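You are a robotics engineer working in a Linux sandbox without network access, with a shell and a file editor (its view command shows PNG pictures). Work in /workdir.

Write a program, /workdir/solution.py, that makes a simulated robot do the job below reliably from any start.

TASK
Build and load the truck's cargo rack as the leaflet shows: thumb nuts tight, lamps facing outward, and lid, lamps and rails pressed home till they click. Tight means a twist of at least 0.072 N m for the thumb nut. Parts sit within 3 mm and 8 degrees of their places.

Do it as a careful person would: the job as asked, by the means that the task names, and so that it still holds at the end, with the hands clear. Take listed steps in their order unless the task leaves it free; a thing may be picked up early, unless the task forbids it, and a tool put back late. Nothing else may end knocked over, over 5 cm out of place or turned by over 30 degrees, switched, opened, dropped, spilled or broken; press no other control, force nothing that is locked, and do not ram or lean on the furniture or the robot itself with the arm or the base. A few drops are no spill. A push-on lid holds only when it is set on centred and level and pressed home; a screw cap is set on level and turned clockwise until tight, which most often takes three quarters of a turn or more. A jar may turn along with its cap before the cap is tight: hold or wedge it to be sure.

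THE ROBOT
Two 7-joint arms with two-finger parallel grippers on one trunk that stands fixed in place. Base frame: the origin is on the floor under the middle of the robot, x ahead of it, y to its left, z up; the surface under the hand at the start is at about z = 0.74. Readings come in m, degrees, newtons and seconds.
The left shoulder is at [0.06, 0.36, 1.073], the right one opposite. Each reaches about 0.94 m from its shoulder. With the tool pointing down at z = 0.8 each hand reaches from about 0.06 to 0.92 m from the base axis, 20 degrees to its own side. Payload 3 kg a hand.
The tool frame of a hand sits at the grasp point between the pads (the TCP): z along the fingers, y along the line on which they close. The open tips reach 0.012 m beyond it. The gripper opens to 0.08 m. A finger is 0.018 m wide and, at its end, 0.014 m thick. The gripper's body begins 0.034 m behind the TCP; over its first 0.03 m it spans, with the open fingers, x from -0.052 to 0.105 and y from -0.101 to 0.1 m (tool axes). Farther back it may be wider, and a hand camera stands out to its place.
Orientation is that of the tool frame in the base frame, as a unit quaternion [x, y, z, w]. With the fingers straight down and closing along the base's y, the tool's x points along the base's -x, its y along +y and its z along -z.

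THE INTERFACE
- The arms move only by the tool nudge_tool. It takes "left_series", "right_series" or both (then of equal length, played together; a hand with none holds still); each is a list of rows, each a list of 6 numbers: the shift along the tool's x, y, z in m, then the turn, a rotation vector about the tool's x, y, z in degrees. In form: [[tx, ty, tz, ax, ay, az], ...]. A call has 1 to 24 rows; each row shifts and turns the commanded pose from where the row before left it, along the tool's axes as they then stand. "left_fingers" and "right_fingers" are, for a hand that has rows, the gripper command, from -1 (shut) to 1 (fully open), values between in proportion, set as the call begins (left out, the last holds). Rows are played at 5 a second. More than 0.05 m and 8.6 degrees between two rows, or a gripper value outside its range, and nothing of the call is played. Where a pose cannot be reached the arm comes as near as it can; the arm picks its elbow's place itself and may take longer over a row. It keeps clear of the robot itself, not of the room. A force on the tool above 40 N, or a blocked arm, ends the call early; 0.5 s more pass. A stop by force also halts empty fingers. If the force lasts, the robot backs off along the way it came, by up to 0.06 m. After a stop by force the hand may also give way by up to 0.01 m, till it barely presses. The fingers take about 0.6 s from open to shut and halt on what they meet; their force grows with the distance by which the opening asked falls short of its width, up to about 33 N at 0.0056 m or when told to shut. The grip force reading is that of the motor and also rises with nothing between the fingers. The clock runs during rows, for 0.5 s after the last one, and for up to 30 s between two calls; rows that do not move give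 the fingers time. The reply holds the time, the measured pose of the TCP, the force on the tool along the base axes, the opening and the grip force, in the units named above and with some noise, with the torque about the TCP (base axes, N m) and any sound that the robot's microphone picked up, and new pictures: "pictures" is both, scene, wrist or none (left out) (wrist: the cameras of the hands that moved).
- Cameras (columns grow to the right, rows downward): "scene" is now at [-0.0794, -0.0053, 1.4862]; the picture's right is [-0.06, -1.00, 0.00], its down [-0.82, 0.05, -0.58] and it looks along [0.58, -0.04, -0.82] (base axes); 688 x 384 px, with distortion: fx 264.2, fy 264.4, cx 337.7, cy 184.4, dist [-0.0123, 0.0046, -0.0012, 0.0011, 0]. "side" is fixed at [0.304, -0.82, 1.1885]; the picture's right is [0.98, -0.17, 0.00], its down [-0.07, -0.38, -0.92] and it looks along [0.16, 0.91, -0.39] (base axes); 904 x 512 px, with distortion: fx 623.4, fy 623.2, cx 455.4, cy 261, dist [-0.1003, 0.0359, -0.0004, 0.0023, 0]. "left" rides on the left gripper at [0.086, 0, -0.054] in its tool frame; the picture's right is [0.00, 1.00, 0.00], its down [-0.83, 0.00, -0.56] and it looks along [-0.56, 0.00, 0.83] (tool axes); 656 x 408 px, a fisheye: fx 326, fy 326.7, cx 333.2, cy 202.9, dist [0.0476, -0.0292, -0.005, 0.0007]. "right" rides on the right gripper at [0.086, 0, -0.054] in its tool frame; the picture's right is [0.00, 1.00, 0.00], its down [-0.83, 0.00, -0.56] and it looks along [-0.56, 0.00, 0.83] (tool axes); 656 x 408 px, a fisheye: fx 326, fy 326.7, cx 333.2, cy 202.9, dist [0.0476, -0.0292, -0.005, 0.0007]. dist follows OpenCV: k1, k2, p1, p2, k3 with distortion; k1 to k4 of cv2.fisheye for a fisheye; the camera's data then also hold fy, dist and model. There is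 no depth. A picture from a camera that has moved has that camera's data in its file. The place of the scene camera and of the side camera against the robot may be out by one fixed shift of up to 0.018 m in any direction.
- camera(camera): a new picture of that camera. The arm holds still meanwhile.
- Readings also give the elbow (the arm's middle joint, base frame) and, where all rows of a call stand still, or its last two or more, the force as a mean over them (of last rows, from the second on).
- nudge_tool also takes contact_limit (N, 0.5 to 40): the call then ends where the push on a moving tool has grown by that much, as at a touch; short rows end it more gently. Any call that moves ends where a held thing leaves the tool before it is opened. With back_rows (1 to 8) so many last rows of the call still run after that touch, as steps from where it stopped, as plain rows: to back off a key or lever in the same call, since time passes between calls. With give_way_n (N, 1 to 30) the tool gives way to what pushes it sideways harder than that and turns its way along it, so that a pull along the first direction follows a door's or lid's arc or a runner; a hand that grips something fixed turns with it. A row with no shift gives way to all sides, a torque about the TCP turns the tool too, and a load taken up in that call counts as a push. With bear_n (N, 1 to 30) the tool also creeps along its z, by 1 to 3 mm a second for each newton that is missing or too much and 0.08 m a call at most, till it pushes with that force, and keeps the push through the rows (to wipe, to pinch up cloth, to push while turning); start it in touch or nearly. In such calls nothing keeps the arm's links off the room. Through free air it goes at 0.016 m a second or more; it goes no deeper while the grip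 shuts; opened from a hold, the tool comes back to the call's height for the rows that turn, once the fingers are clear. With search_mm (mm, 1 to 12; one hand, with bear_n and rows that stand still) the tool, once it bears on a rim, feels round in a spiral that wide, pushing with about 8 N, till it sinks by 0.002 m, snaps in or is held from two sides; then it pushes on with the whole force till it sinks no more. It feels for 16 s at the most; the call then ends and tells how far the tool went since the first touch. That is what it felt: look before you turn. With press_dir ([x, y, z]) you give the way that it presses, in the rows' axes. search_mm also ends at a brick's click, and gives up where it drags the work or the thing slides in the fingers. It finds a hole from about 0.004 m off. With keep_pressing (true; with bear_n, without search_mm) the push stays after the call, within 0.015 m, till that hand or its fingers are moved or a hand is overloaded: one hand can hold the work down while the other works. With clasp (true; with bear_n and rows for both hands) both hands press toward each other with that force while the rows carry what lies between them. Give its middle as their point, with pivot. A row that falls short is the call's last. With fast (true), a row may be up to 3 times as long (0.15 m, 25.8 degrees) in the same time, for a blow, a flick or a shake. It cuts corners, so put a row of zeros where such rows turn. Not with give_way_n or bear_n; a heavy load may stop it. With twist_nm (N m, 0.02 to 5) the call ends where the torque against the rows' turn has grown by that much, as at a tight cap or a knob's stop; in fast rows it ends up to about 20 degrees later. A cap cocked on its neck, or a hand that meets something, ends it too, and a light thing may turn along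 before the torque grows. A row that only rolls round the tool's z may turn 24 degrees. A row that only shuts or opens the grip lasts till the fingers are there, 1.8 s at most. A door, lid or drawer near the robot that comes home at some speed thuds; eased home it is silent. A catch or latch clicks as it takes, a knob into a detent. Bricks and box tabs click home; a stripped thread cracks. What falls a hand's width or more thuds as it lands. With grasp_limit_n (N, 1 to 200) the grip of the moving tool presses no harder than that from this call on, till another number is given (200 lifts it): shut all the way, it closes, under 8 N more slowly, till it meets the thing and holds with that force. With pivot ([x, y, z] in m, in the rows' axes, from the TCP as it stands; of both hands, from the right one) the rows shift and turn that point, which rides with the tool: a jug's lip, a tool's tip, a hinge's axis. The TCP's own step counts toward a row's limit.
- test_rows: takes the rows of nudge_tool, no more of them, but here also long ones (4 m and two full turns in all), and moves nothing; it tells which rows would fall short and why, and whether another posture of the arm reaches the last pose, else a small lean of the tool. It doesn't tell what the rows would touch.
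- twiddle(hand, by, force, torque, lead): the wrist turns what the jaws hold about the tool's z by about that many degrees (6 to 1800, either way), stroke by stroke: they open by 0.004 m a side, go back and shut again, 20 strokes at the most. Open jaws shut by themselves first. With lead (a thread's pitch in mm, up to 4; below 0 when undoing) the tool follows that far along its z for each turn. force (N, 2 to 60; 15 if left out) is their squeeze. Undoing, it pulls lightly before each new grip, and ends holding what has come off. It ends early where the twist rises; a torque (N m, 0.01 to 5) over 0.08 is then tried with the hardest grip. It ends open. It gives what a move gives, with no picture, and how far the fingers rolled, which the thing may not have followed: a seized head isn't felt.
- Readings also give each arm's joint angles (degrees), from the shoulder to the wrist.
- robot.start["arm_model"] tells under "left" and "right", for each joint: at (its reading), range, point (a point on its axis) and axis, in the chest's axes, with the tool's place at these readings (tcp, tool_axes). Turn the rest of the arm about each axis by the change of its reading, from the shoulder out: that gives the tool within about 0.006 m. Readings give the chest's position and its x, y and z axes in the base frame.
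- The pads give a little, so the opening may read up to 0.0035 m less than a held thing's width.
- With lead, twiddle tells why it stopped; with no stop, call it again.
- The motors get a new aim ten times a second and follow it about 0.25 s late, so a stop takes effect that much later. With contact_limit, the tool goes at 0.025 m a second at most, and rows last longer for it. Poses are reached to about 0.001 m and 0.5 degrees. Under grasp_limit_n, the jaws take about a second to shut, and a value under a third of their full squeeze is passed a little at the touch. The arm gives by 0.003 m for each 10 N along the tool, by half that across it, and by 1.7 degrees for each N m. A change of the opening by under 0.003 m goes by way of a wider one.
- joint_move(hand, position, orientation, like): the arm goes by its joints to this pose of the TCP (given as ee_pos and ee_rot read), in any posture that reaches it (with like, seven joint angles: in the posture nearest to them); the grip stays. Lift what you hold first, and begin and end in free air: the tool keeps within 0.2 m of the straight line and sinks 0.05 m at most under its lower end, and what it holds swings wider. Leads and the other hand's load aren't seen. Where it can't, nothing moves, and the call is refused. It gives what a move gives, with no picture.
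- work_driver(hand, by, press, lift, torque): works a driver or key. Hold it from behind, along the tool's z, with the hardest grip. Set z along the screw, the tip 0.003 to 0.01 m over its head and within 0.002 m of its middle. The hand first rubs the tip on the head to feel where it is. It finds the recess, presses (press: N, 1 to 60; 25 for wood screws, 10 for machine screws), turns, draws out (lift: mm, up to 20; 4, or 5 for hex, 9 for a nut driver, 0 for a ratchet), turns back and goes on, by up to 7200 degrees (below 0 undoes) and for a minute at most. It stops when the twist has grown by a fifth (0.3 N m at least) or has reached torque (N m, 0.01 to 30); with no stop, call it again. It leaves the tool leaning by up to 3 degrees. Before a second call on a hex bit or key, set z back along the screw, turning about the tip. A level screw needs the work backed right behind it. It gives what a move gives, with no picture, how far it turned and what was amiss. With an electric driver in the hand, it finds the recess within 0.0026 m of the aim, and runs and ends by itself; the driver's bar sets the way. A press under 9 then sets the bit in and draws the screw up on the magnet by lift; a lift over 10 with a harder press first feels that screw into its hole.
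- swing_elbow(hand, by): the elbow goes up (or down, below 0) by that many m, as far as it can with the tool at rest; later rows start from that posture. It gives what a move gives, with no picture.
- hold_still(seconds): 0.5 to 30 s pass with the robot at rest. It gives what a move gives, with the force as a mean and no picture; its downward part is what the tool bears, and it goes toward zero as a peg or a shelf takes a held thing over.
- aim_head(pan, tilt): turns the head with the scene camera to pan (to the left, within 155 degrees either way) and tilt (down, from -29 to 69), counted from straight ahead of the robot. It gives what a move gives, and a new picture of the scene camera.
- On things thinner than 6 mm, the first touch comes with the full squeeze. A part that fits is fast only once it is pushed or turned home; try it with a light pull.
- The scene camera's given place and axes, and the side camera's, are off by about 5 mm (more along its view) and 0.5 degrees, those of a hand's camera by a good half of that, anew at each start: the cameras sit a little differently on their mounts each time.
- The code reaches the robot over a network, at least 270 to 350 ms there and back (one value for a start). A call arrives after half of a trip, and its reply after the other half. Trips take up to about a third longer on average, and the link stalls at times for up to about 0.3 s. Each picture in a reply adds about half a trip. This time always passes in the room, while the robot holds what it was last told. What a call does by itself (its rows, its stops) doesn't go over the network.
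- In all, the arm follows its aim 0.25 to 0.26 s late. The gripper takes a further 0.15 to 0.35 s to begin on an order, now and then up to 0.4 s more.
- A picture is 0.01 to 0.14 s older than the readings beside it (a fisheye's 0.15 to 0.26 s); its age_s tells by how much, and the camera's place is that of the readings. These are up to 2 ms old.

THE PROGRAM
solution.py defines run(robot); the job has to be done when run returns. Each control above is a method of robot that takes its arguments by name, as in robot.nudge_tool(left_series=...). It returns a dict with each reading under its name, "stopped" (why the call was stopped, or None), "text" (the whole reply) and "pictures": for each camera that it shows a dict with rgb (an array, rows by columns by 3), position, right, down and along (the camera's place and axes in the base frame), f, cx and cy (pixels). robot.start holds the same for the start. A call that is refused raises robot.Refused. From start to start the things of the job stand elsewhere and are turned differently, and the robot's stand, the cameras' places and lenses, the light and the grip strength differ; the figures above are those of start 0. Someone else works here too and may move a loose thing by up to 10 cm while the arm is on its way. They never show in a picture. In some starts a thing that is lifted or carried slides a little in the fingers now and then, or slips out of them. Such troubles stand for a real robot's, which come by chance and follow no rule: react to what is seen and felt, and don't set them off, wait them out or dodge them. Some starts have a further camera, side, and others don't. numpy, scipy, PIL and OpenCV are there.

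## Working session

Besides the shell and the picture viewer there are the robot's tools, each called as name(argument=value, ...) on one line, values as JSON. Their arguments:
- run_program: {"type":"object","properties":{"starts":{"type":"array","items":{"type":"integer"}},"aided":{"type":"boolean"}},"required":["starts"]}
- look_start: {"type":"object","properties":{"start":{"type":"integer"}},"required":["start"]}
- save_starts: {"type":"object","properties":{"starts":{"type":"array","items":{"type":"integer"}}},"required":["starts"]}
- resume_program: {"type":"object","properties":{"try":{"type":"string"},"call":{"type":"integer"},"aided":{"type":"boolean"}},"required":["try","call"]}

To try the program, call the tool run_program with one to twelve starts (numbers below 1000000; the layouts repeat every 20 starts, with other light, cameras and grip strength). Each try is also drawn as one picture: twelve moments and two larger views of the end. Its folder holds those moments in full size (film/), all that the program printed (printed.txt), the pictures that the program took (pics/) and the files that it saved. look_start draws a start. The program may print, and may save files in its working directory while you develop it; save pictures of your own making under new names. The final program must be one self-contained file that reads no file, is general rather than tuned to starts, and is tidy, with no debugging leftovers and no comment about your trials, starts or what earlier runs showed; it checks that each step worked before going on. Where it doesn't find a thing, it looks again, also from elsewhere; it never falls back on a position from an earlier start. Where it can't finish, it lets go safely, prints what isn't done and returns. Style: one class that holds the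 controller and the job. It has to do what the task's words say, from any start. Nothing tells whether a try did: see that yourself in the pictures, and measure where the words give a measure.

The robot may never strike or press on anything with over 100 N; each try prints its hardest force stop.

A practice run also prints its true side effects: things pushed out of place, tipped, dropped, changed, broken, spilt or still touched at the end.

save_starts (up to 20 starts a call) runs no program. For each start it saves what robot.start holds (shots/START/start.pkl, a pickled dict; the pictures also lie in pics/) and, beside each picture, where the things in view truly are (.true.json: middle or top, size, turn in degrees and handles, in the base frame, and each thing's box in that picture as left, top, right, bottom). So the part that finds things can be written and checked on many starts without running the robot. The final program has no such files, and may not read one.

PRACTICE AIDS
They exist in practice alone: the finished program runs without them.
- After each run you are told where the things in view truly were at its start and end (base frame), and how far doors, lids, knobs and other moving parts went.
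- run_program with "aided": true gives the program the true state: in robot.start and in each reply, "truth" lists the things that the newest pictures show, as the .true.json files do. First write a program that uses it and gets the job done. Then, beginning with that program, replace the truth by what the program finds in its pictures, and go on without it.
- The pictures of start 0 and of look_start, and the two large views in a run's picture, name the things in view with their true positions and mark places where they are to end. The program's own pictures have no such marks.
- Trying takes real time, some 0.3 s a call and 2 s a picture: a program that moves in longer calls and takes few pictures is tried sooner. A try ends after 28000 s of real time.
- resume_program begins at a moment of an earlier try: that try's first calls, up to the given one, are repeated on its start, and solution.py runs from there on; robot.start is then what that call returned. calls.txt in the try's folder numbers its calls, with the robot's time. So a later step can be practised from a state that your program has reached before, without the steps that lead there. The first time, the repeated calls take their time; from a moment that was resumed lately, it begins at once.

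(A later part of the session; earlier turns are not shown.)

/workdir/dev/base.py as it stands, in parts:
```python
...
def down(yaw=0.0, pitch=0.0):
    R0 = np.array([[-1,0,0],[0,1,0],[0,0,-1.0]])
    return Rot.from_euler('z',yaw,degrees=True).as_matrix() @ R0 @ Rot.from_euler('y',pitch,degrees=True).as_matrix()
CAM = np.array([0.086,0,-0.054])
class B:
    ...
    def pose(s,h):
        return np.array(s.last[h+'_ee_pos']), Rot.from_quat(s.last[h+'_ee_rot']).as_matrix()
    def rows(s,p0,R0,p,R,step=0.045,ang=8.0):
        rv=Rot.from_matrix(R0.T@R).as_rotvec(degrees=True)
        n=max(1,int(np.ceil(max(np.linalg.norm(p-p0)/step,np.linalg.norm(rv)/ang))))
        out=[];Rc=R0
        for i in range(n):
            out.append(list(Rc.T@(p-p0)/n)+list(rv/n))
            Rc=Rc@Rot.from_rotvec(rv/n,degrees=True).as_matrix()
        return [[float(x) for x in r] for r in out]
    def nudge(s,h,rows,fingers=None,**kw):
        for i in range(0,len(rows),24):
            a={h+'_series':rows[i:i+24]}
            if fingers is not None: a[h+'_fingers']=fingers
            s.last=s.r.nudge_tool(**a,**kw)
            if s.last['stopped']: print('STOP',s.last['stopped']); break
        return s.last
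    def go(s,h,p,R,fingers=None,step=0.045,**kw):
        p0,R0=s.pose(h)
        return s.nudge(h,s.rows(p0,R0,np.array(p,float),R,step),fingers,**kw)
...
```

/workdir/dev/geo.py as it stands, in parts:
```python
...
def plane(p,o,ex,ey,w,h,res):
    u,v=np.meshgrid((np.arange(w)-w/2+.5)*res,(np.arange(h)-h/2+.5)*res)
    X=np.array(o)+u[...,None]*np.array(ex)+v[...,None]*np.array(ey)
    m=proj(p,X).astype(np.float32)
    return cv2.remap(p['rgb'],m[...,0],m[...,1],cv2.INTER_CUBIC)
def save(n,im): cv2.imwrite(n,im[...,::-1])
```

View /workdir/v/a.png

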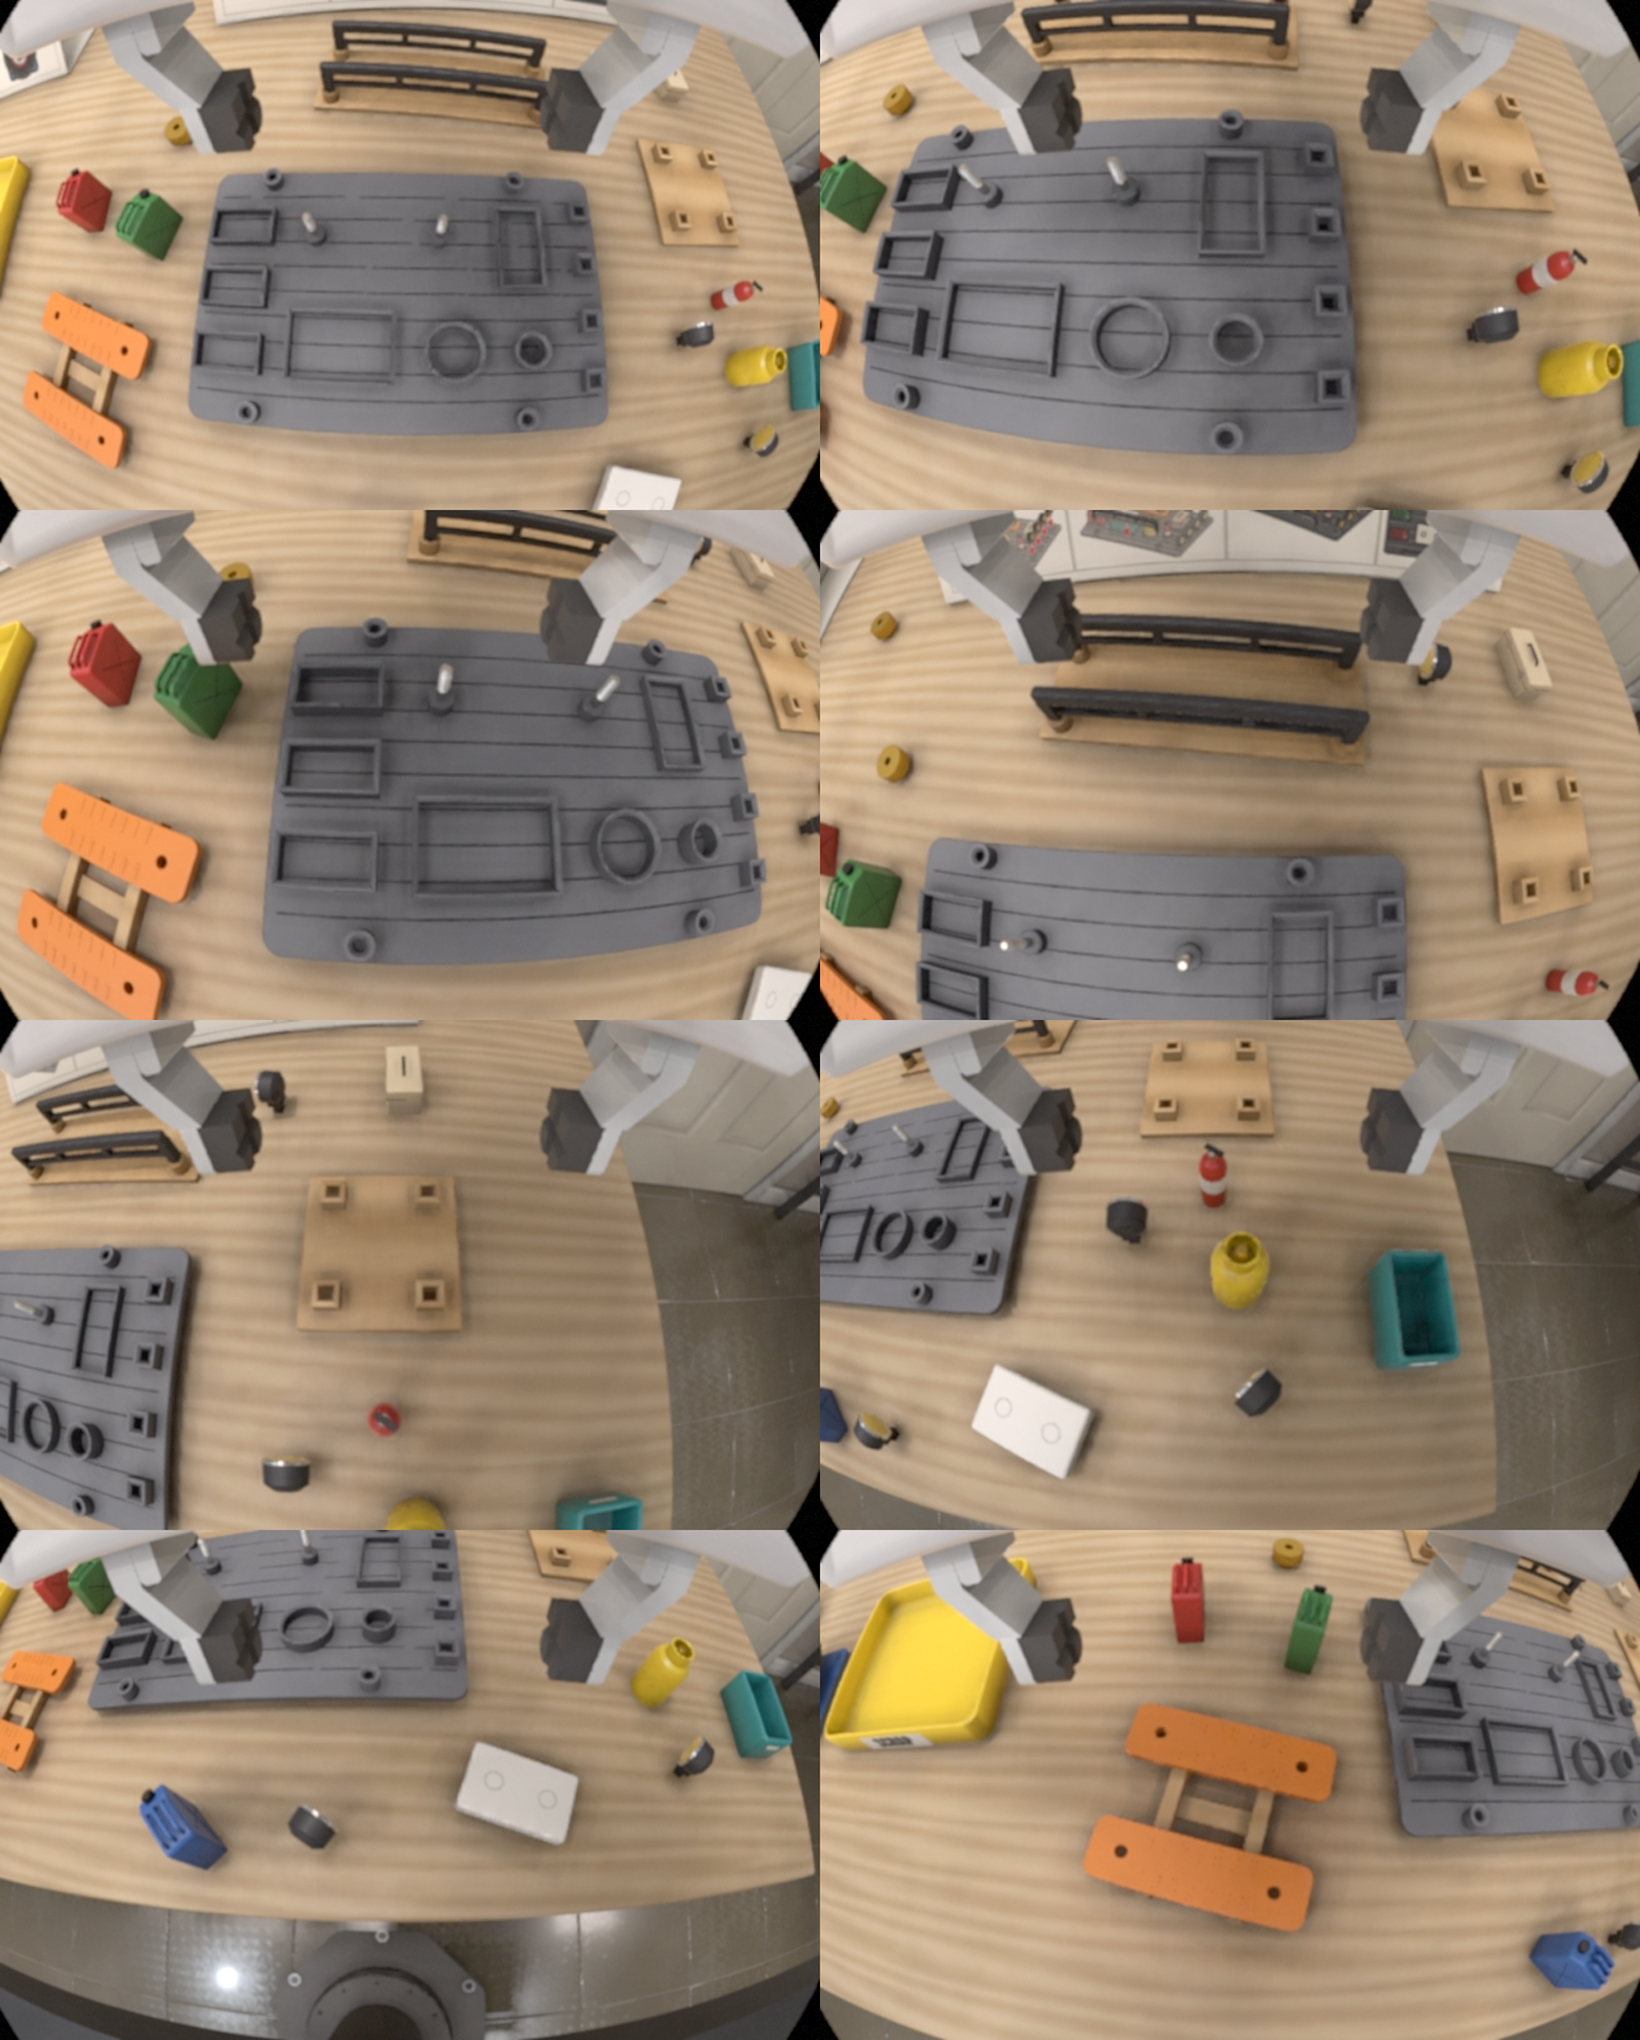

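View /workdir/runs/003_start0/film.png

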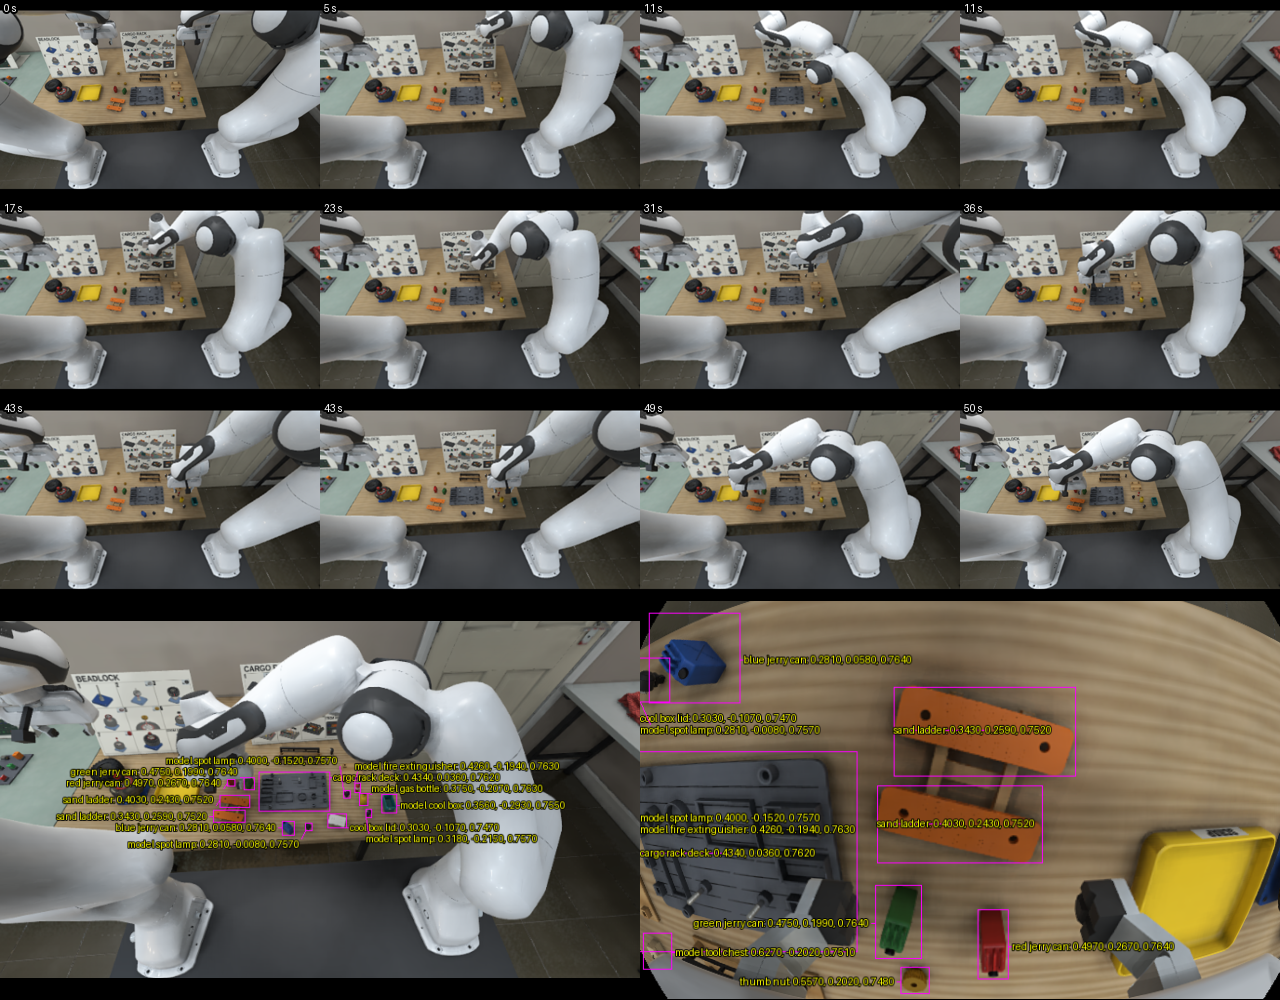

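```bash
cd /workdir/dev; python3 -c "
from geo import *
from scipy.spatial.transform import Rotation as Rot
np.set_printoptions(precision=4,suppress=True,linewidth=200)
for i in range(10,20):
    o=pickle.load(open('../runs/003_start0/snap%03d.pkl'%i,'rb'))
    p=o['pictures']['right']
    if i==10: print(o.keys(), o['text'])
    print(p['position'],p['right'],p['along'],p['age_s'])
for s in range(0,20,3):
    d=pickle.load(open('../shots/%d/start.pkl'%s,'rb'))
    for h in ['left','right']:
        p=d['pictures'][h]; print(s,h,p['position']-d[h+'_ee_pos'],d[h+'_ee_rot'],p['right'],p['along'],p['cx'],p['cy'],p['fy'],p['dist'])
import collections
L=collections.defaultdict(list)
for s in range(20):
    seen=set()
    for c in ['scene','side','left','right']:
        for t in json.load(open('../shots/%d/pics/000_%s.true.json'%(s,c)))['things']:
            k=(t['name'],tuple(t['centre']))
            if k in seen: continue
            seen.add(k); L[t['name']].append(t['centre']+[t['yaw'],t['tilt']]+t['size'])
for k,v in L.items():
    v=np.array(v);print(k,len(v),v.min(0),v.max(0))
print(np.array(L['cargo rack deck'])[:,:4])
"
```

```text
dict_keys(['stopped', 'text', 'taken', 'truth', 'pictures']) taken
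[0.5895 0.0508 0.8687] [ 0.0026  1.     -0.0007] [ 0.8324 -0.0025 -0.5541] 0.217
[0.5897 0.1491 0.8694] [ 0.0022  1.     -0.0081] [ 0.831  -0.0063 -0.5562] 0.223
[0.3806 0.0361 0.9736] [ 0.0037  1.     -0.0063] [ 0.3215 -0.0072 -0.9469] 0.245
[ 0.3792 -0.0304  0.9144] [0.0021 1.     0.0017] [ 0.3312  0.0009 -0.9435] 0.241
[0.3817 0.1028 0.914 ] [0.0014 1.     0.0004] [ 0.3306 -0.0002 -0.9438] 0.237
[ 0.4896 -0.0011  0.9334] [0.0022 1.     0.0012] [ 0.3306  0.0003 -0.9438] 0.244
[ 0.4282 -0.2007  0.9353] [ 0.0018  1.     -0.005 ] [ 0.3283 -0.0053 -0.9445] 0.235
[ 0.3105 -0.1979  0.9351] [ 0.0019  1.     -0.0051] [ 0.3287 -0.0055 -0.9444] 0.241
[ 0.2408 -0.0488  0.9335] [ 0.0019  1.     -0.0005] [ 0.3294 -0.0011 -0.9442] 0.215
[0.3207 0.2482 0.9333] [ 0.0016  1.     -0.0014] [ 0.329  -0.0018 -0.9443] 0.212
0 left [-0.0859  0.0005  0.0549] [0.0, 1.0, 0.0, 0.0] [ 0.0005  1.     -0.0014] [ 0.5623 -0.0015 -0.8269] 333.2 202.9 326.7 [ 0.0476 -0.0292 -0.005   0.0007]
0 right [-0.0865  0.      0.0535] [0.0, 1.0, 0.0, 0.0] [ 0.0005  1.     -0.0016] [ 0.5625 -0.0016 -0.8268] 333.2 202.9 326.7 [ 0.0476 -0.0292 -0.005   0.0007]
3 left [-0.0858 -0.0005  0.0545] [0.0, 1.0, 0.0, 0.0] [-0.0021  1.      0.0007] [ 0.562   0.0018 -0.8271] 333.2 202.9 326.7 [ 0.0476 -0.0292 -0.005   0.0007]
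3 right [-0.0853  0.      0.0535] [0.0, 1.0, 0.0, 0.0] [-0.0019  1.      0.0007] [ 0.5622  0.0016 -0.827 ] 333.2 202.9 326.7 [ 0.0476 -0.0292 -0.005   0.0007]
6 left [-0.0864 -0.0006  0.0543] [0.0, 1.0, 0.0, 0.0] [-0.      1.      0.0003] [ 0.5623  0.0003 -0.827 ] 333.2 202.9 326.7 [ 0.0476 -0.0292 -0.005   0.0007]
6 right [-0.0859 -0.0002  0.0536] [0.0, 1.0, 0.0, 0.0] [0.0001 1.     0.0008] [ 0.5624  0.0006 -0.8269] 333.2 202.9 326.7 [ 0.0476 -0.0292 -0.005   0.0007]
9 left [-0.0859 -0.0008  0.0549] [0.0, 1.0, 0.0, 0.0] [-0.0006  1.      0.0015] [ 0.5628  0.0016 -0.8266] 333.2 202.9 326.7 [ 0.0476 -0.0292 -0.005   0.0007]
9 right [-0.0854  0.      0.0534] [0.0, 1.0, 0.0, 0.0] [-0.0009  1.      0.0013] [ 0.5625  0.0016 -0.8268] 333.2 202.9 326.7 [ 0.0476 -0.0292 -0.005   0.0007]
12 left [-0.0862  0.0007  0.0545] [0.0, 1.0, 0.0, 0.0] [-0.0006  1.     -0.001 ] [ 0.5623 -0.0005 -0.827 ] 333.2 202.9 326.7 [ 0.0476 -0.0292 -0.005   0.0007]
12 right [-0.0867  0.      0.0535] [0.0, 1.0, 0.0, 0.0] [-0.0005  1.     -0.0007] [ 0.5624 -0.0002 -0.8269] 333.2 202.9 326.7 [ 0.0476 -0.0292 -0.005   0.0007]
15 left [-0.0864 -0.0005  0.0543] [0.0, 1.0, 0.0, 0.0] [-0.0009  1.      0.0012] [ 0.5629  0.0016 -0.8266] 333.2 202.9 326.7 [ 0.0476 -0.0292 -0.005   0.0007]
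15 right [-0.0859 -0.0005  0.0535] [0.0, 1.0, 0.0, 0.0] [-0.0007  1.      0.0015] [ 0.5629  0.0017 -0.8266] 333.2 202.9 326.7 [ 0.0476 -0.0292 -0.005   0.0007]
18 left [-0.0857  0.0002  0.0545] [0.0, 1.0, 0.0, 0.0] [-0.0002  1.      0.0006] [ 0.5617  0.0006 -0.8274] 333.2 202.9 326.7 [ 0.0476 -0.0292 -0.005   0.0007]
18 right [-0.0863  0.0007  0.0535] [0.0, 1.0, 0.0, 0.0] [-0.0001  1.      0.0003] [ 0.5616  0.0003 -0.8274] 333.2 202.9 326.7 [ 0.0476 -0.0292 -0.005   0.0007]
cargo rack deck 20 [   0.383   -0.089    0.762 -175.       0.       0.244    0.156    0.045] [ 0.599  0.16   0.762 90.     0.     0.244  0.156  0.045]
sand ladder 40 [   0.287    0.107    0.752 -105.       0.       0.104    0.03     0.005] [  0.636   0.387   0.752 -61.      0.      0.104   0.03    0.005]
red jerry can 20 [   0.373   -0.247    0.764 -177.       0.       0.035    0.017    0.048] [  0.809   0.463   0.764 162.      0.      0.035   0.017   0.048]
green jerry can 20 [   0.295    0.072    0.764 -161.       0.       0.035    0.017    0.048] [  0.747   0.381   0.764 167.      0.      0.035   0.017   0.048]
blue jerry can 20 [   0.281    0.008    0.764 -163.       0.       0.035    0.017    0.048] [  0.793   0.448   0.764 170.      0.      0.035   0.017   0.048]
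model cool box 20 [   0.282   -0.364    0.755 -180.       0.       0.054    0.034    0.03 ] [  0.725   0.168   0.755 142.      0.      0.054   0.034   0.03 ]
model gas bottle 20 [   0.324   -0.355    0.763 -171.       0.       0.026    0.026    0.047] [  0.795   0.037   0.763 158.      0.      0.026   0.026   0.047]
model fire extinguisher 20 [   0.275   -0.352    0.763 -177.       0.       0.014    0.014    0.046] [  0.738   0.252   0.763 164.      0.      0.014   0.014   0.046]
model tool chest 20 [   0.315   -0.372    0.751 -133.       0.       0.022    0.044    0.022] [  0.817  -0.099   0.751 121.      0.      0.022   0.044   0.022]
thumb nut 40 [   0.254   -0.072    0.748 -164.       0.       0.022    0.022    0.016] [  0.781   0.39    0.748 168.      0.      0.022   0.022   0.016]
cool box lid 20 [   0.303   -0.35     0.747 -172.       0.       0.056    0.036    0.015] [  0.669   0.062   0.747 179.      0.      0.056   0.036   0.015]
model spot lamp 60 [   0.261   -0.364    0.757 -165.       0.       0.013    0.021    0.034] [  0.753   0.165   0.763 179.      0.      0.013   0.021   0.034]
[[   0.434    0.036    0.762  -91.   ]
 [   0.453   -0.006    0.762  -92.   ]
 [   0.599    0.032    0.762  -89.   ]
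 [   0.451    0.093    0.762  -90.   ]
 [   0.424    0.027    0.762  -88.   ]
 [   0.451    0.043    0.762  -93.   ]
 [   0.537   -0.045    0.762  -90.   ]
 [   0.588    0.047    0.762  -89.   ]
 [   0.469    0.127    0.762  -78.   ]
 [   0.49    -0.089    0.762  -90.   ]
 [   0.433    0.16     0.762  -87.   ]
 [   0.545    0.024    0.762  -88.   ]
 [   0.583    0.026    0.762  -93.   ]
 [   0.563   -0.014    0.762   90.   ]
 [   0.447   -0.026    0.762  -89.   ]
 [   0.548   -0.021    0.762  -92.   ]
 [   0.537    0.055    0.762  -90.   ]
 [   0.383    0.049    0.762 -175.   ]
 [   0.537   -0.045    0.762  -90.   ]
 [   0.594    0.028    0.762  -88.   ]]
```

```bash
cd /workdir; cat > dev/e2.py <<'EOF'
def run(robot):
    b=B(robot); log=[]
    b.go('right',[0.45,-0.55,1.05],down())
    def view(h,tgt,yaw,pitch,dist,tag):
        R=down(yaw,pitch)
        al=R@np.array([-0.5623,0,0.8269])
        # aim 12 degrees above the picture's middle
        al=R@np.array([-np.sin(np.radians(24)),0,np.cos(np.radians(24))])
        p=np.array(tgt)-dist*al-R@CAM
        lift=0
        while True:
            pts=np.array([[x,y,z] for x in(-0.052,0.105) for y in(-0.1,0.1) for z in(-0.034,-0.07)]+[[0,0.05,0.012],[0,-0.05,0.012]])@R.T+p
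            if pts[:,2].min()>0.797: break
            p=p-al*0.003
        p0,R0=b.pose(h)
        b.go(h,[p0[0],p0[1],max(p0[2],0.86)],R0) if p0[2]<0.85 else None
        # yaw by halves
        p0,R0=b.pose(h)
        if abs(yaw-b.yaw)>150: b.go(h,[p[0],p[1],max(p[2],0.86)],down((yaw+b.yaw)/2,pitch))
        b.yaw=yaw
        b.go(h,[p[0],p[1],max(p[2],0.86)],R)
        p0,R0=b.pose(h)
        o=b.nudge(h,b.rows(p0,R0,p,R)+[[0]*6]*2,pictures='wrist')
        print(tag,np.round(p,4),o[h+'_ee_pos'],o[h+'_ee_rot'],o[h+'_joint angles'])
        o.pop('truth',None)
        log.append((tag,o))
    b.yaw=0
    b.go('left',[0.45,0.2,1.0],down())
    c=np.array([0.434,0.036,0.75])
    for yaw in (0,-90,90):
        view('left',c,yaw,20,0.2,'deck')
        for d in [(0.04,0.07),(0.04,-0.07),(-0.04,-0.07),(-0.04,0.07)]:
            view('left',c+[d[0],d[1],0],yaw,20 if yaw==0 else 0,0.12,'deck')
    things=dict(ladder=(0.373,0.251),red=(0.497,0.267),nut=(0.557,0.202),rail=(0.60,0.02),blue=(0.281,0.058),lamp=(0.281,-0.008),lid=(0.303,-0.107),bottle=(0.39,-0.19),box=(0.356,-0.293))
    for i,(k,t) in enumerate(things.items()):
        vs=[(-90,-20),(-90,20),(0,20),(0,-20),(90,-20)] if k!='rail' else [(0,20),(0,-20),(45,-10),(-45,-10)]
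        if k in('box','bottle','lid'): vs=[(-90,-20),(-90,20),(-40,-20),(0,20),(0,-20)]
        for yaw,pitch in (vs if i%2 else vs[::-1]):
            view('left',[t[0],t[1],0.76],yaw,pitch,0.11,k)
    # the right hand's fingers, from the left camera
    b.go('left',[0.35,0.1,1.0],down(b.yaw,0))
    b.go('left',[0.40,0.05,1.0],down(-90,-30))
    b.go('right',[0.40,-0.3,0.98],down(0,0))
    for f,yaw in [(0.0,0),(0.0,45),(0.0,90),(-1,90)]:
        b.go('right',[0.40,-0.12,0.95],down(yaw,0),fingers=f)
        o=b.nudge('left',[[0]*6]*3,pictures='wrist'); log.append(('fing',o))
    pickle.dump(log,open('log.pkl','wb'))
    print(o['text'])
EOF
cat dev/base.py dev/e2.py > solution.py
```

```text
(no output)
```

run_program(starts=[0])

```text
start 0: the program ran to its end; ended at 277 s after 171 calls; force stops 0; side effects: none; picture: runs/004_start0/film.png
truly, at the start (base frame, m): cargo rack deck middle [0.434, 0.036, 0.762], turned -91.0 degrees; sand ladder middle [0.343, 0.259, 0.752], turned -105.0 degrees; sand ladder middle [0.403, 0.243, 0.752], turned -105.0 degrees; red jerry can middle [0.497, 0.267, 0.764], turned 2.0 degrees; green jerry can middle [0.475, 0.199, 0.764], turned -18.0 degrees; blue jerry can middle [0.281, 0.058, 0.764], turned 45.0 degrees; model cool box middle [0.356, -0.293, 0.755], turned -180.0 degrees; model gas bottle middle [0.375, -0.207, 0.763], turned -154.0 degrees; model fire extinguisher middle [0.426, -0.194, 0.763], turned 55.0 degrees; model tool chest middle [0.627, -0.202, 0.751], turned -88.0 degrees; thumb nut middle [0.673, 0.268, 0.748], turned -54.0 degrees; thumb nut middle [0.557, 0.202, 0.748], turned -164.0 degrees; cool box lid middle [0.303, -0.107, 0.747], turned 70.0 degrees; model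 spot lamp middle [0.318, -0.215, 0.757], turned 44.0 degrees; model spot lamp middle [0.281, -0.008, 0.757], turned -33.0 degrees; model spot lamp middle [0.4, -0.152, 0.757], turned 2.0 degrees
truly, at the end (base frame, m): cargo rack deck middle [0.434, 0.036, 0.762], turned -91.0 degrees; sand ladder middle [0.343, 0.259, 0.752], turned -105.0 degrees; sand ladder middle [0.403, 0.243, 0.752], turned -105.0 degrees; red jerry can middle [0.497, 0.267, 0.764], turned 2.0 degrees; green jerry can middle [0.475, 0.199, 0.764], turned -18.0 degrees; blue jerry can middle [0.281, 0.058, 0.764], turned 45.0 degrees; model cool box middle [0.356, -0.293, 0.755], turned -180.0 degrees; model gas bottle middle [0.375, -0.207, 0.763], turned -154.0 degrees; model fire extinguisher middle [0.426, -0.194, 0.763], turned 55.0 degrees; model tool chest middle [0.627, -0.202, 0.751], turned -88.0 degrees; thumb nut middle [0.673, 0.268, 0.748], turned -54.0 degrees; thumb nut middle [0.557, 0.202, 0.748], turned -164.0 degrees; cool box lid middle [0.303, -0.107, 0.747], turned 70.0 degrees; model spot lamp middle [0.318, -0.215, 0.757], turned 44.0 degrees; model spot lamp middle [0.281, -0.008, 0.757], turned -33.0 degrees; model spot lamp middle [0.4, -0.152, 0.757], turned 2.0 degrees
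02  0.8105] [0.3172, -0.1265, 0.8601] [0.418, 0.902, -0.028, 0.106] [163.5, -98.7, -89.5, 128.9, -108.4, 91.9, 61.5]
lid [ 0.303  -0.1299  0.8178] [0.3028, -0.1297, 0.8178] [0.695, 0.698, -0.123, 0.122] [159.6, -85.3, -103.4, 130.1, -102.8, 58.1, 22.9]
bottle [ 0.39   -0.2129  0.8178] [0.3509, -0.1752, 0.8601] [0.695, 0.698, -0.122, 0.122] [163.7, -98.6, -92.2, 119.7, -103.3, 73.0, 14.3]
bottle [ 0.39   -0.2432  0.8105] [0.3509, -0.1753, 0.8601] [0.695, 0.698, -0.122, 0.122] [163.7, -98.7, -92.2, 119.7, -103.3, 73.0, 14.3]
bottle [ 0.4075 -0.2047  0.8178] [0.3596, -0.176, 0.8566] [0.647, 0.741, -0.119, 0.131] [163.7, -98.3, -92.8, 119.5, -105.8, 72.5, 22.0]
bottle [ 0.4432 -0.19    0.8105] [0.3619, -0.1748, 0.8567] [0.635, 0.753, -0.119, 0.124] [163.7, -98.3, -92.6, 119.2, -105.2, 73.0, 23.6]
bottle [ 0.4129 -0.19    0.8178] [0.369, -0.1726, 0.8552] [0.563, 0.808, -0.106, 0.136] [163.8, -98.5, -92.5, 119.8, -109.0, 75.1, 35.0]
box [ 0.3789 -0.293   0.8178] [0.3693, -0.1723, 0.8552] [0.554, 0.814, -0.108, 0.14] [163.6, -98.6, -92.6, 120.1, -109.7, 74.8, 36.6]
box [ 0.4092 -0.293   0.8105] [0.3692, -0.1724, 0.8553] [0.554, 0.814, -0.108, 0.14] [163.6, -98.6, -92.6, 120.1, -109.6, 74.8, 36.5]
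box [ 0.3735 -0.3077  0.8178] [0.3692, -0.1724, 0.8553] [0.554, 0.814, -0.108, 0.14] [163.6, -98.6, -92.6, 120.1, -109.6, 74.8, 36.5]
box [ 0.356  -0.3462  0.8105] [0.3692, -0.1724, 0.8553] [0.554, 0.814, -0.108, 0.14] [163.6, -98.6, -92.6, 120.1, -109.6, 74.8, 36.5]
box [ 0.356  -0.3159  0.8178] [0.3692, -0.1724, 0.8553] [0.554, 0.814, -0.108, 0.14] [163.6, -98.6, -92.6, 120.1, -109.6, 74.8, 36.5]
time: 276.4
left_ee_pos: [0.3999, 0.0502, 0.9988]
left_ee_rot: [0.685, 0.683, -0.18, 0.18]
left_ft_force: [-0.2, 0.0, -0.5]
left_mean force: [0.05, 0.1, 0.18]
left_moment: [0.01, -0.02, 0.01]
left_gripper_width: 0.0798
left_finger_force: 0.1
left_joint angles: [116.2, -81.1, -80.7, 147.5, -74.0, 58.2, -7.1]
left_elbow: [0.2672, 0.6053, 1.1362]
right_ee_pos: [0.3997, -0.1198, 0.9499]
right_ee_rot: [0.71, -0.705, 0.002, 0.001]
right_ft_force: [0.3, -0.5, -0.2]
right_mean force: [0.22, -0.17, 0.07]
right_moment: [-0.03, 0.03, -0.03]
right_gripper_width: 0.0001
right_finger_force: 26.3
right_joint angles: [23.3, -11.6, 12.4, 151.5, 3.3, 40.0, -57.5]
right_elbow: [0.0682, -0.3365, 1.3976]
left joints allow a turn about the tool's z of: [200.0, -200.0]
chest position: [-0.0, -0.0001, 1.073]
chest axes: [[1.0, 0.0, 0.0], [0.0, 1.0, 0.0], [0.0, 0.0, 1.0]]
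head pan, tilt: [-3.6, 54.8]
```

```bash
cd /workdir; head -52 runs/004_start0/printed.txt | cut -c1-170
```

```text
deck [0.4824 0.036  0.8694] [0.4804, 0.0345, 0.8686] [0.001, 0.985, 0.0, -0.174] [19.0, 23.4, 16.2, 117.9, 5.9, 56.2, 30.7]
deck [0.5265 0.106  0.8105] [0.5255, 0.106, 0.8101] [-0.003, 0.985, -0.001, -0.174] [14.5, 30.3, 12.0, 116.6, 3.4, 51.7, 23.7]
deck [ 0.5265 -0.034   0.8105] [0.5266, -0.0336, 0.8109] [0.0, 0.985, 0.001, -0.171] [24.4, 40.6, 14.5, 98.9, 2.6, 57.4, 35.1]
deck [ 0.4465 -0.034   0.8105] [0.445, -0.0347, 0.809] [-0.001, 0.984, 0.001, -0.177] [25.9, 32.8, 17.0, 114.3, 5.5, 49.7, 37.5]
deck [0.4465 0.106  0.8105] [0.4473, 0.105, 0.8096] [0.0, 0.985, 0.002, -0.173] [16.5, 22.2, 13.7, 131.4, 6.5, 44.6, 24.7]
deck [ 0.434  -0.0124  0.8694] [0.4342, -0.0123, 0.8699] [0.697, 0.695, 0.121, -0.125] [25.7, 23.3, 23.6, 119.0, -26.1, 58.3, -23.8]
deck [0.474  0.0712 0.8111] [0.4734, 0.0712, 0.8117] [0.707, 0.707, -0.004, 0.001] [10.9, 22.6, 21.5, 135.5, -18.9, 24.5, -41.8]
deck [ 0.474  -0.0688  0.8111] [0.4747, -0.0694, 0.8114] [0.709, 0.705, -0.001, 0.001] [23.2, 34.0, 22.4, 115.8, -22.1, 34.1, -29.6]
deck [ 0.394  -0.0688  0.8111] [0.3947, -0.0686, 0.8126] [0.708, 0.706, -0.001, -0.001] [26.1, 27.7, 24.1, 127.2, -22.6, 29.2, -22.4]
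deck [0.394  0.0712 0.8111] [0.3947, 0.0709, 0.8105] [0.706, 0.708, 0.001, -0.001] [13.8, 16.1, 23.4, 147.1, -20.1, 19.2, -34.3]
deck [0.434  0.0844 0.8694] [0.4336, 0.0835, 0.8698] [-0.694, 0.699, -0.122, -0.12] [16.2, 6.8, 20.8, 148.0, 45.0, 18.8, 84.1]
deck [0.474  0.1408 0.8111] [0.4743, 0.1415, 0.8112] [0.707, -0.707, -0.002, -0.001] [26.6, 17.1, 1.0, 142.8, -1.3, 20.2, 118.8]
deck [4.740e-01 8.000e-04 8.111e-01] [0.4734, 0.0002, 0.8118] [-0.707, 0.707, -0.002, -0.002] [72.3, 29.7, -29.3, 126.0, 29.0, 30.6, 110.9]
deck [3.940e-01 8.000e-04 8.111e-01] [0.3929, 0.0018, 0.811] [-0.706, 0.708, 0.0, 0.001] [94.1, 27.4, -42.1, 136.5, 40.0, 28.4, 108.8]
deck [0.394  0.1408 0.8111] [0.3953, 0.1407, 0.8102] [0.708, -0.706, 0.0, -0.002] [96.9, 21.0, -53.9, 151.9, 48.3, 22.4, 89.1]
ladder [0.373  0.2739 0.8178] [0.3745, 0.2737, 0.8172] [-0.696, 0.697, 0.124, 0.124] [112.9, 30.3, -75.0, 162.6, 31.7, 25.4, 96.2]
ladder [0.3959 0.251  0.8178] [0.3963, 0.2517, 0.8175] [-0.003, 0.985, 0.0, 0.174] [70.5, 14.3, -48.8, 172.3, -6.9, -20.4, 31.5]
ladder [0.4262 0.251  0.8105] [0.4265, 0.2508, 0.8107] [0.0, 0.984, 0.0, -0.176] [83.6, 32.7, -63.6, 142.4, 45.3, 54.5, -18.6]
ladder [0.373  0.1978 0.8105] [0.3727, 0.1979, 0.8111] [0.696, 0.697, 0.123, -0.122] [105.5, 21.1, -65.2, 157.1, 8.4, 27.1, -58.2]
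ladder [0.373  0.2281 0.8178] [0.3725, 0.2291, 0.8177] [0.697, 0.695, -0.127, 0.12] [147.4, -5.3, -123.3, 162.9, 66.3, 15.4, -130.9]
red [0.497  0.2441 0.8178] [0.497, 0.2448, 0.8183] [0.697, 0.696, -0.12, 0.126] [140.8, -21.7, -132.0, 148.1, 15.3, 14.8, -98.6]
red [0.497  0.2138 0.8105] [0.4977, 0.2141, 0.8103] [0.694, 0.699, 0.122, -0.123] [156.0, -27.3, -135.0, 134.6, -54.9, 48.6, -25.0]
red [0.5502 0.267  0.8105] [0.5503, 0.2669, 0.8104] [0.001, 0.985, -0.001, -0.173] [142.4, -38.7, -132.3, 120.7, -29.9, 56.8, 30.2]
red [0.5199 0.267  0.8178] [0.5196, 0.2668, 0.817] [0.001, 0.985, 0.003, 0.173] [145.7, -23.1, -144.6, 141.4, -94.5, 12.3, 88.7]
red [0.497  0.2899 0.8178] [0.503, 0.2859, 0.861] [-0.547, 0.82, 0.097, 0.136] [163.5, -8.3, -152.2, 145.6, -46.5, 32.4, 119.3]
nut [0.557  0.2249 0.8178] [0.5068, 0.2821, 0.8626] [-0.558, 0.814, 0.098, 0.129] [163.4, -8.9, -151.5, 144.4, -44.2, 33.6, 118.9]
nut [0.5799 0.202  0.8178] [0.5798, 0.202, 0.8175] [0.002, 0.985, 0.001, 0.173] [141.5, -37.6, -130.1, 130.2, -88.3, 27.7, 82.1]
nut [0.6102 0.202  0.8105] [0.6098, 0.2017, 0.8102] [-0.001, 0.985, 0.002, -0.175] [145.9, -56.5, -123.4, 102.6, -42.1, 70.0, 40.7]
nut [0.557  0.1488 0.8105] [0.5568, 0.1489, 0.8104] [0.694, 0.699, 0.122, -0.121] [148.9, -54.6, -116.2, 116.4, -71.5, 73.1, -17.9]
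nut [0.557  0.1791 0.8178] [0.5564, 0.1787, 0.8171] [0.697, 0.696, -0.122, 0.121] [120.6, -66.8, -110.7, 128.6, -69.9, 43.1, -35.3]
rail [0.6532 0.02   0.8105] [0.6525, 0.0277, 0.8521] [0.021, 0.986, -0.006, -0.167] [163.8, -88.6, -93.1, 71.3, -71.6, 98.3, 53.5]
rail [0.6229 0.02   0.8178] [0.6223, 0.0197, 0.8177] [-0.001, 0.985, 0.0, 0.17] [150.1, -80.2, -103.8, 107.9, -105.0, 70.2, 82.4]
rail [0.623  0.043  0.8129] [0.6228, 0.0435, 0.8123] [-0.381, 0.92, 0.031, 0.081] [152.4, -81.4, -102.0, 101.1, -92.8, 81.0, 118.5]
rail [ 0.623  -0.003   0.8129] [0.6227, -0.0036, 0.8133] [0.381, 0.92, -0.036, 0.082] [152.1, -84.4, -102.4, 100.7, -91.5, 67.6, 28.2]
blue [0.281  0.0809 0.8178] [0.4432, 0.0417, 0.8601] [-0.218, 0.966, 0.058, 0.123] [143.2, -98.8, -87.3, 133.3, -106.4, 108.5, 118.7]
blue [0.3039 0.058  0.8178] [0.3034, 0.0572, 0.8172] [-0.003, 0.985, 0.003, 0.174] [137.9, -81.3, -98.8, 156.5, -112.5, 87.5, 116.8]
blue [0.3342 0.058  0.8105] [0.3344, 0.0585, 0.8099] [-0.001, 0.984, 0.0, -0.175] [136.0, -80.1, -102.0, 138.1, -71.4, 74.4, 87.9]
blue [0.281  0.0048 0.8105] [0.2809, 0.004, 0.8097] [0.695, 0.698, 0.124, -0.123] [160.9, -78.4, -98.9, 133.0, -79.8, 94.2, 22.3]
blue [0.281  0.0351 0.8178] [0.2813, 0.035, 0.8172] [0.697, 0.696, -0.121, 0.124] [127.6, -82.4, -106.7, 156.0, -108.2, 57.1, 16.3]
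lamp [ 0.281  -0.0309  0.8178] [0.2804, -0.03, 0.8185] [0.696, 0.696, -0.124, 0.124] [141.2, -84.6, -104.9, 147.4, -107.3, 58.5, 21.9]
lamp [ 0.281  -0.0612  0.8105] [0.2815, -0.0549, 0.8589] [0.702, 0.705, 0.071, -0.072] [163.7, -86.8, -90.4, 128.8, -83.2, 98.4, 22.9]
lamp [ 0.3342 -0.008   0.8105] [0.3347, -0.0081, 0.8097] [0.001, 0.985, 0.001, -0.172] [147.9, -82.8, -101.6, 129.5, -71.4, 75.1, 91.7]
lamp [ 0.3039 -0.008   0.8178] [0.3031, -0.0066, 0.8172] [0.0, 0.984, 0.003, 0.176] [150.7, -86.1, -97.8, 147.1, -112.2, 92.5, 118.6]
lamp [0.281  0.0149 0.8178] [0.3036, -0.0057, 0.8603] [-0.039, 0.984, 0.009, 0.174] [150.2, -98.6, -89.7, 148.1, -112.0, 107.9, 118.6]
lid [ 0.3259 -0.107   0.8178] [0.3241, -0.0917, 0.8492] [-0.006, 0.985, -0.003, 0.174] [163.6, -98.6, -90.1, 133.2, -114.9, 104.1, 113.9]
lid [ 0.3562 -0.107   0.8105] [0.357, -0.1069, 0.8095] [0.001, 0.984, -0.002, -0.175] [163.9, -93.1, -97.0, 110.9, -75.2, 83.0, 92.9]
lid [ 0.3205 -0.1217  0.8178] [0.3205, -0.1227, 0.8171] [0.336, 0.926, -0.059, 0.163] [163.8, -80.5, -102.0, 130.9, -111.0, 70.3, 80.1]
lid [ 0.303  -0.1602  0.8105] [0.3172, -0.1265, 0.8601] [0.418, 0.902, -0.028, 0.106] [163.5, -98.7, -89.5, 128.9, -108.4, 91.9, 61.5]
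lid [ 0.303  -0.1299  0.8178] [0.3028, -0.1297, 0.8178] [0.695, 0.698, -0.123, 0.122] [159.6, -85.3, -103.4, 130.1, -102.8, 58.1, 22.9]
bottle [ 0.39   -0.2129  0.8178] [0.3509, -0.1752, 0.8601] [0.695, 0.698, -0.122, 0.122] [163.7, -98.6, -92.2, 119.7, -103.3, 73.0, 14.3]
bottle [ 0.39   -0.2432  0.8105] [0.3509, -0.1753, 0.8601] [0.695, 0.698, -0.122, 0.122] [163.7, -98.7, -92.2, 119.7, -103.3, 73.0, 14.3]
bottle [ 0.4075 -0.2047  0.8178] [0.3596, -0.176, 0.8566] [0.647, 0.741, -0.119, 0.131] [163.7, -98.3, -92.8, 119.5, -105.8, 72.5, 22.0]
```

```bash
cd /workdir/dev; cat >> geo.py <<'EOF'
def gam(i,g=0.7,k=1.1): return np.clip(255*(i/255.)**g*k,0,255).astype(np.uint8)
def crop(p,X,half=0.03,size=300):
    # perspective re-projection centred on X, upright
    X=np.array(X,float); a=X-np.array(p['position']); a/=np.linalg.norm(a)
    r=np.cross(a,[0,0,1.0]) if abs(a[2])<0.98 else -np.array(p['right'])
    r=r-a*(r@a); r/=np.linalg.norm(r); d=np.cross(a,r)
    return plane(p,X,r,d,size,size,2*half/size)
def sheet(ims,n):
    ims=list(ims); ims+= [np.zeros_like(ims[0])]*(-len(ims)%n)
    return np.vstack([np.hstack(ims[i:i+n]) for i in range(0,len(ims),n)])
def label(im,t):
    im=im.copy(); cv2.putText(im,str(t),(3,14),0,0.5,(255,255,0),1); return im
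EOF
python3 -c "
from geo import *
log=pickle.load(open('../runs/004_start0/log.pkl','rb'))
P=[o['pictures']['left'] for t,o in log]
ims=[]
for X,h,ids in [((0.497,0.267,0.764),0.035,[20,21,22,23,24,25]),((0.557,0.202,0.748),0.018,[26,27,28,29,25,23]),((0.281,-0.008,0.757),0.025,[39,40,41,42,43,38]),((0.303,-0.107,0.747),0.04,[44,45,46,47,48,42]),((0.373,0.251,0.75),0.07,[15,16,17,18,19,14])]:
    ims+=[label(gam(crop(P[i],X,h)),i) for i in ids]
save('../v/a.png',sheet(ims,6))
save('../v/b.png',sheet([gam(P[i]['rgb'][::-1,::-1]) for i in [-4,-3,-2,-1,31,32]],3))
"
```

```text
(no output)
```

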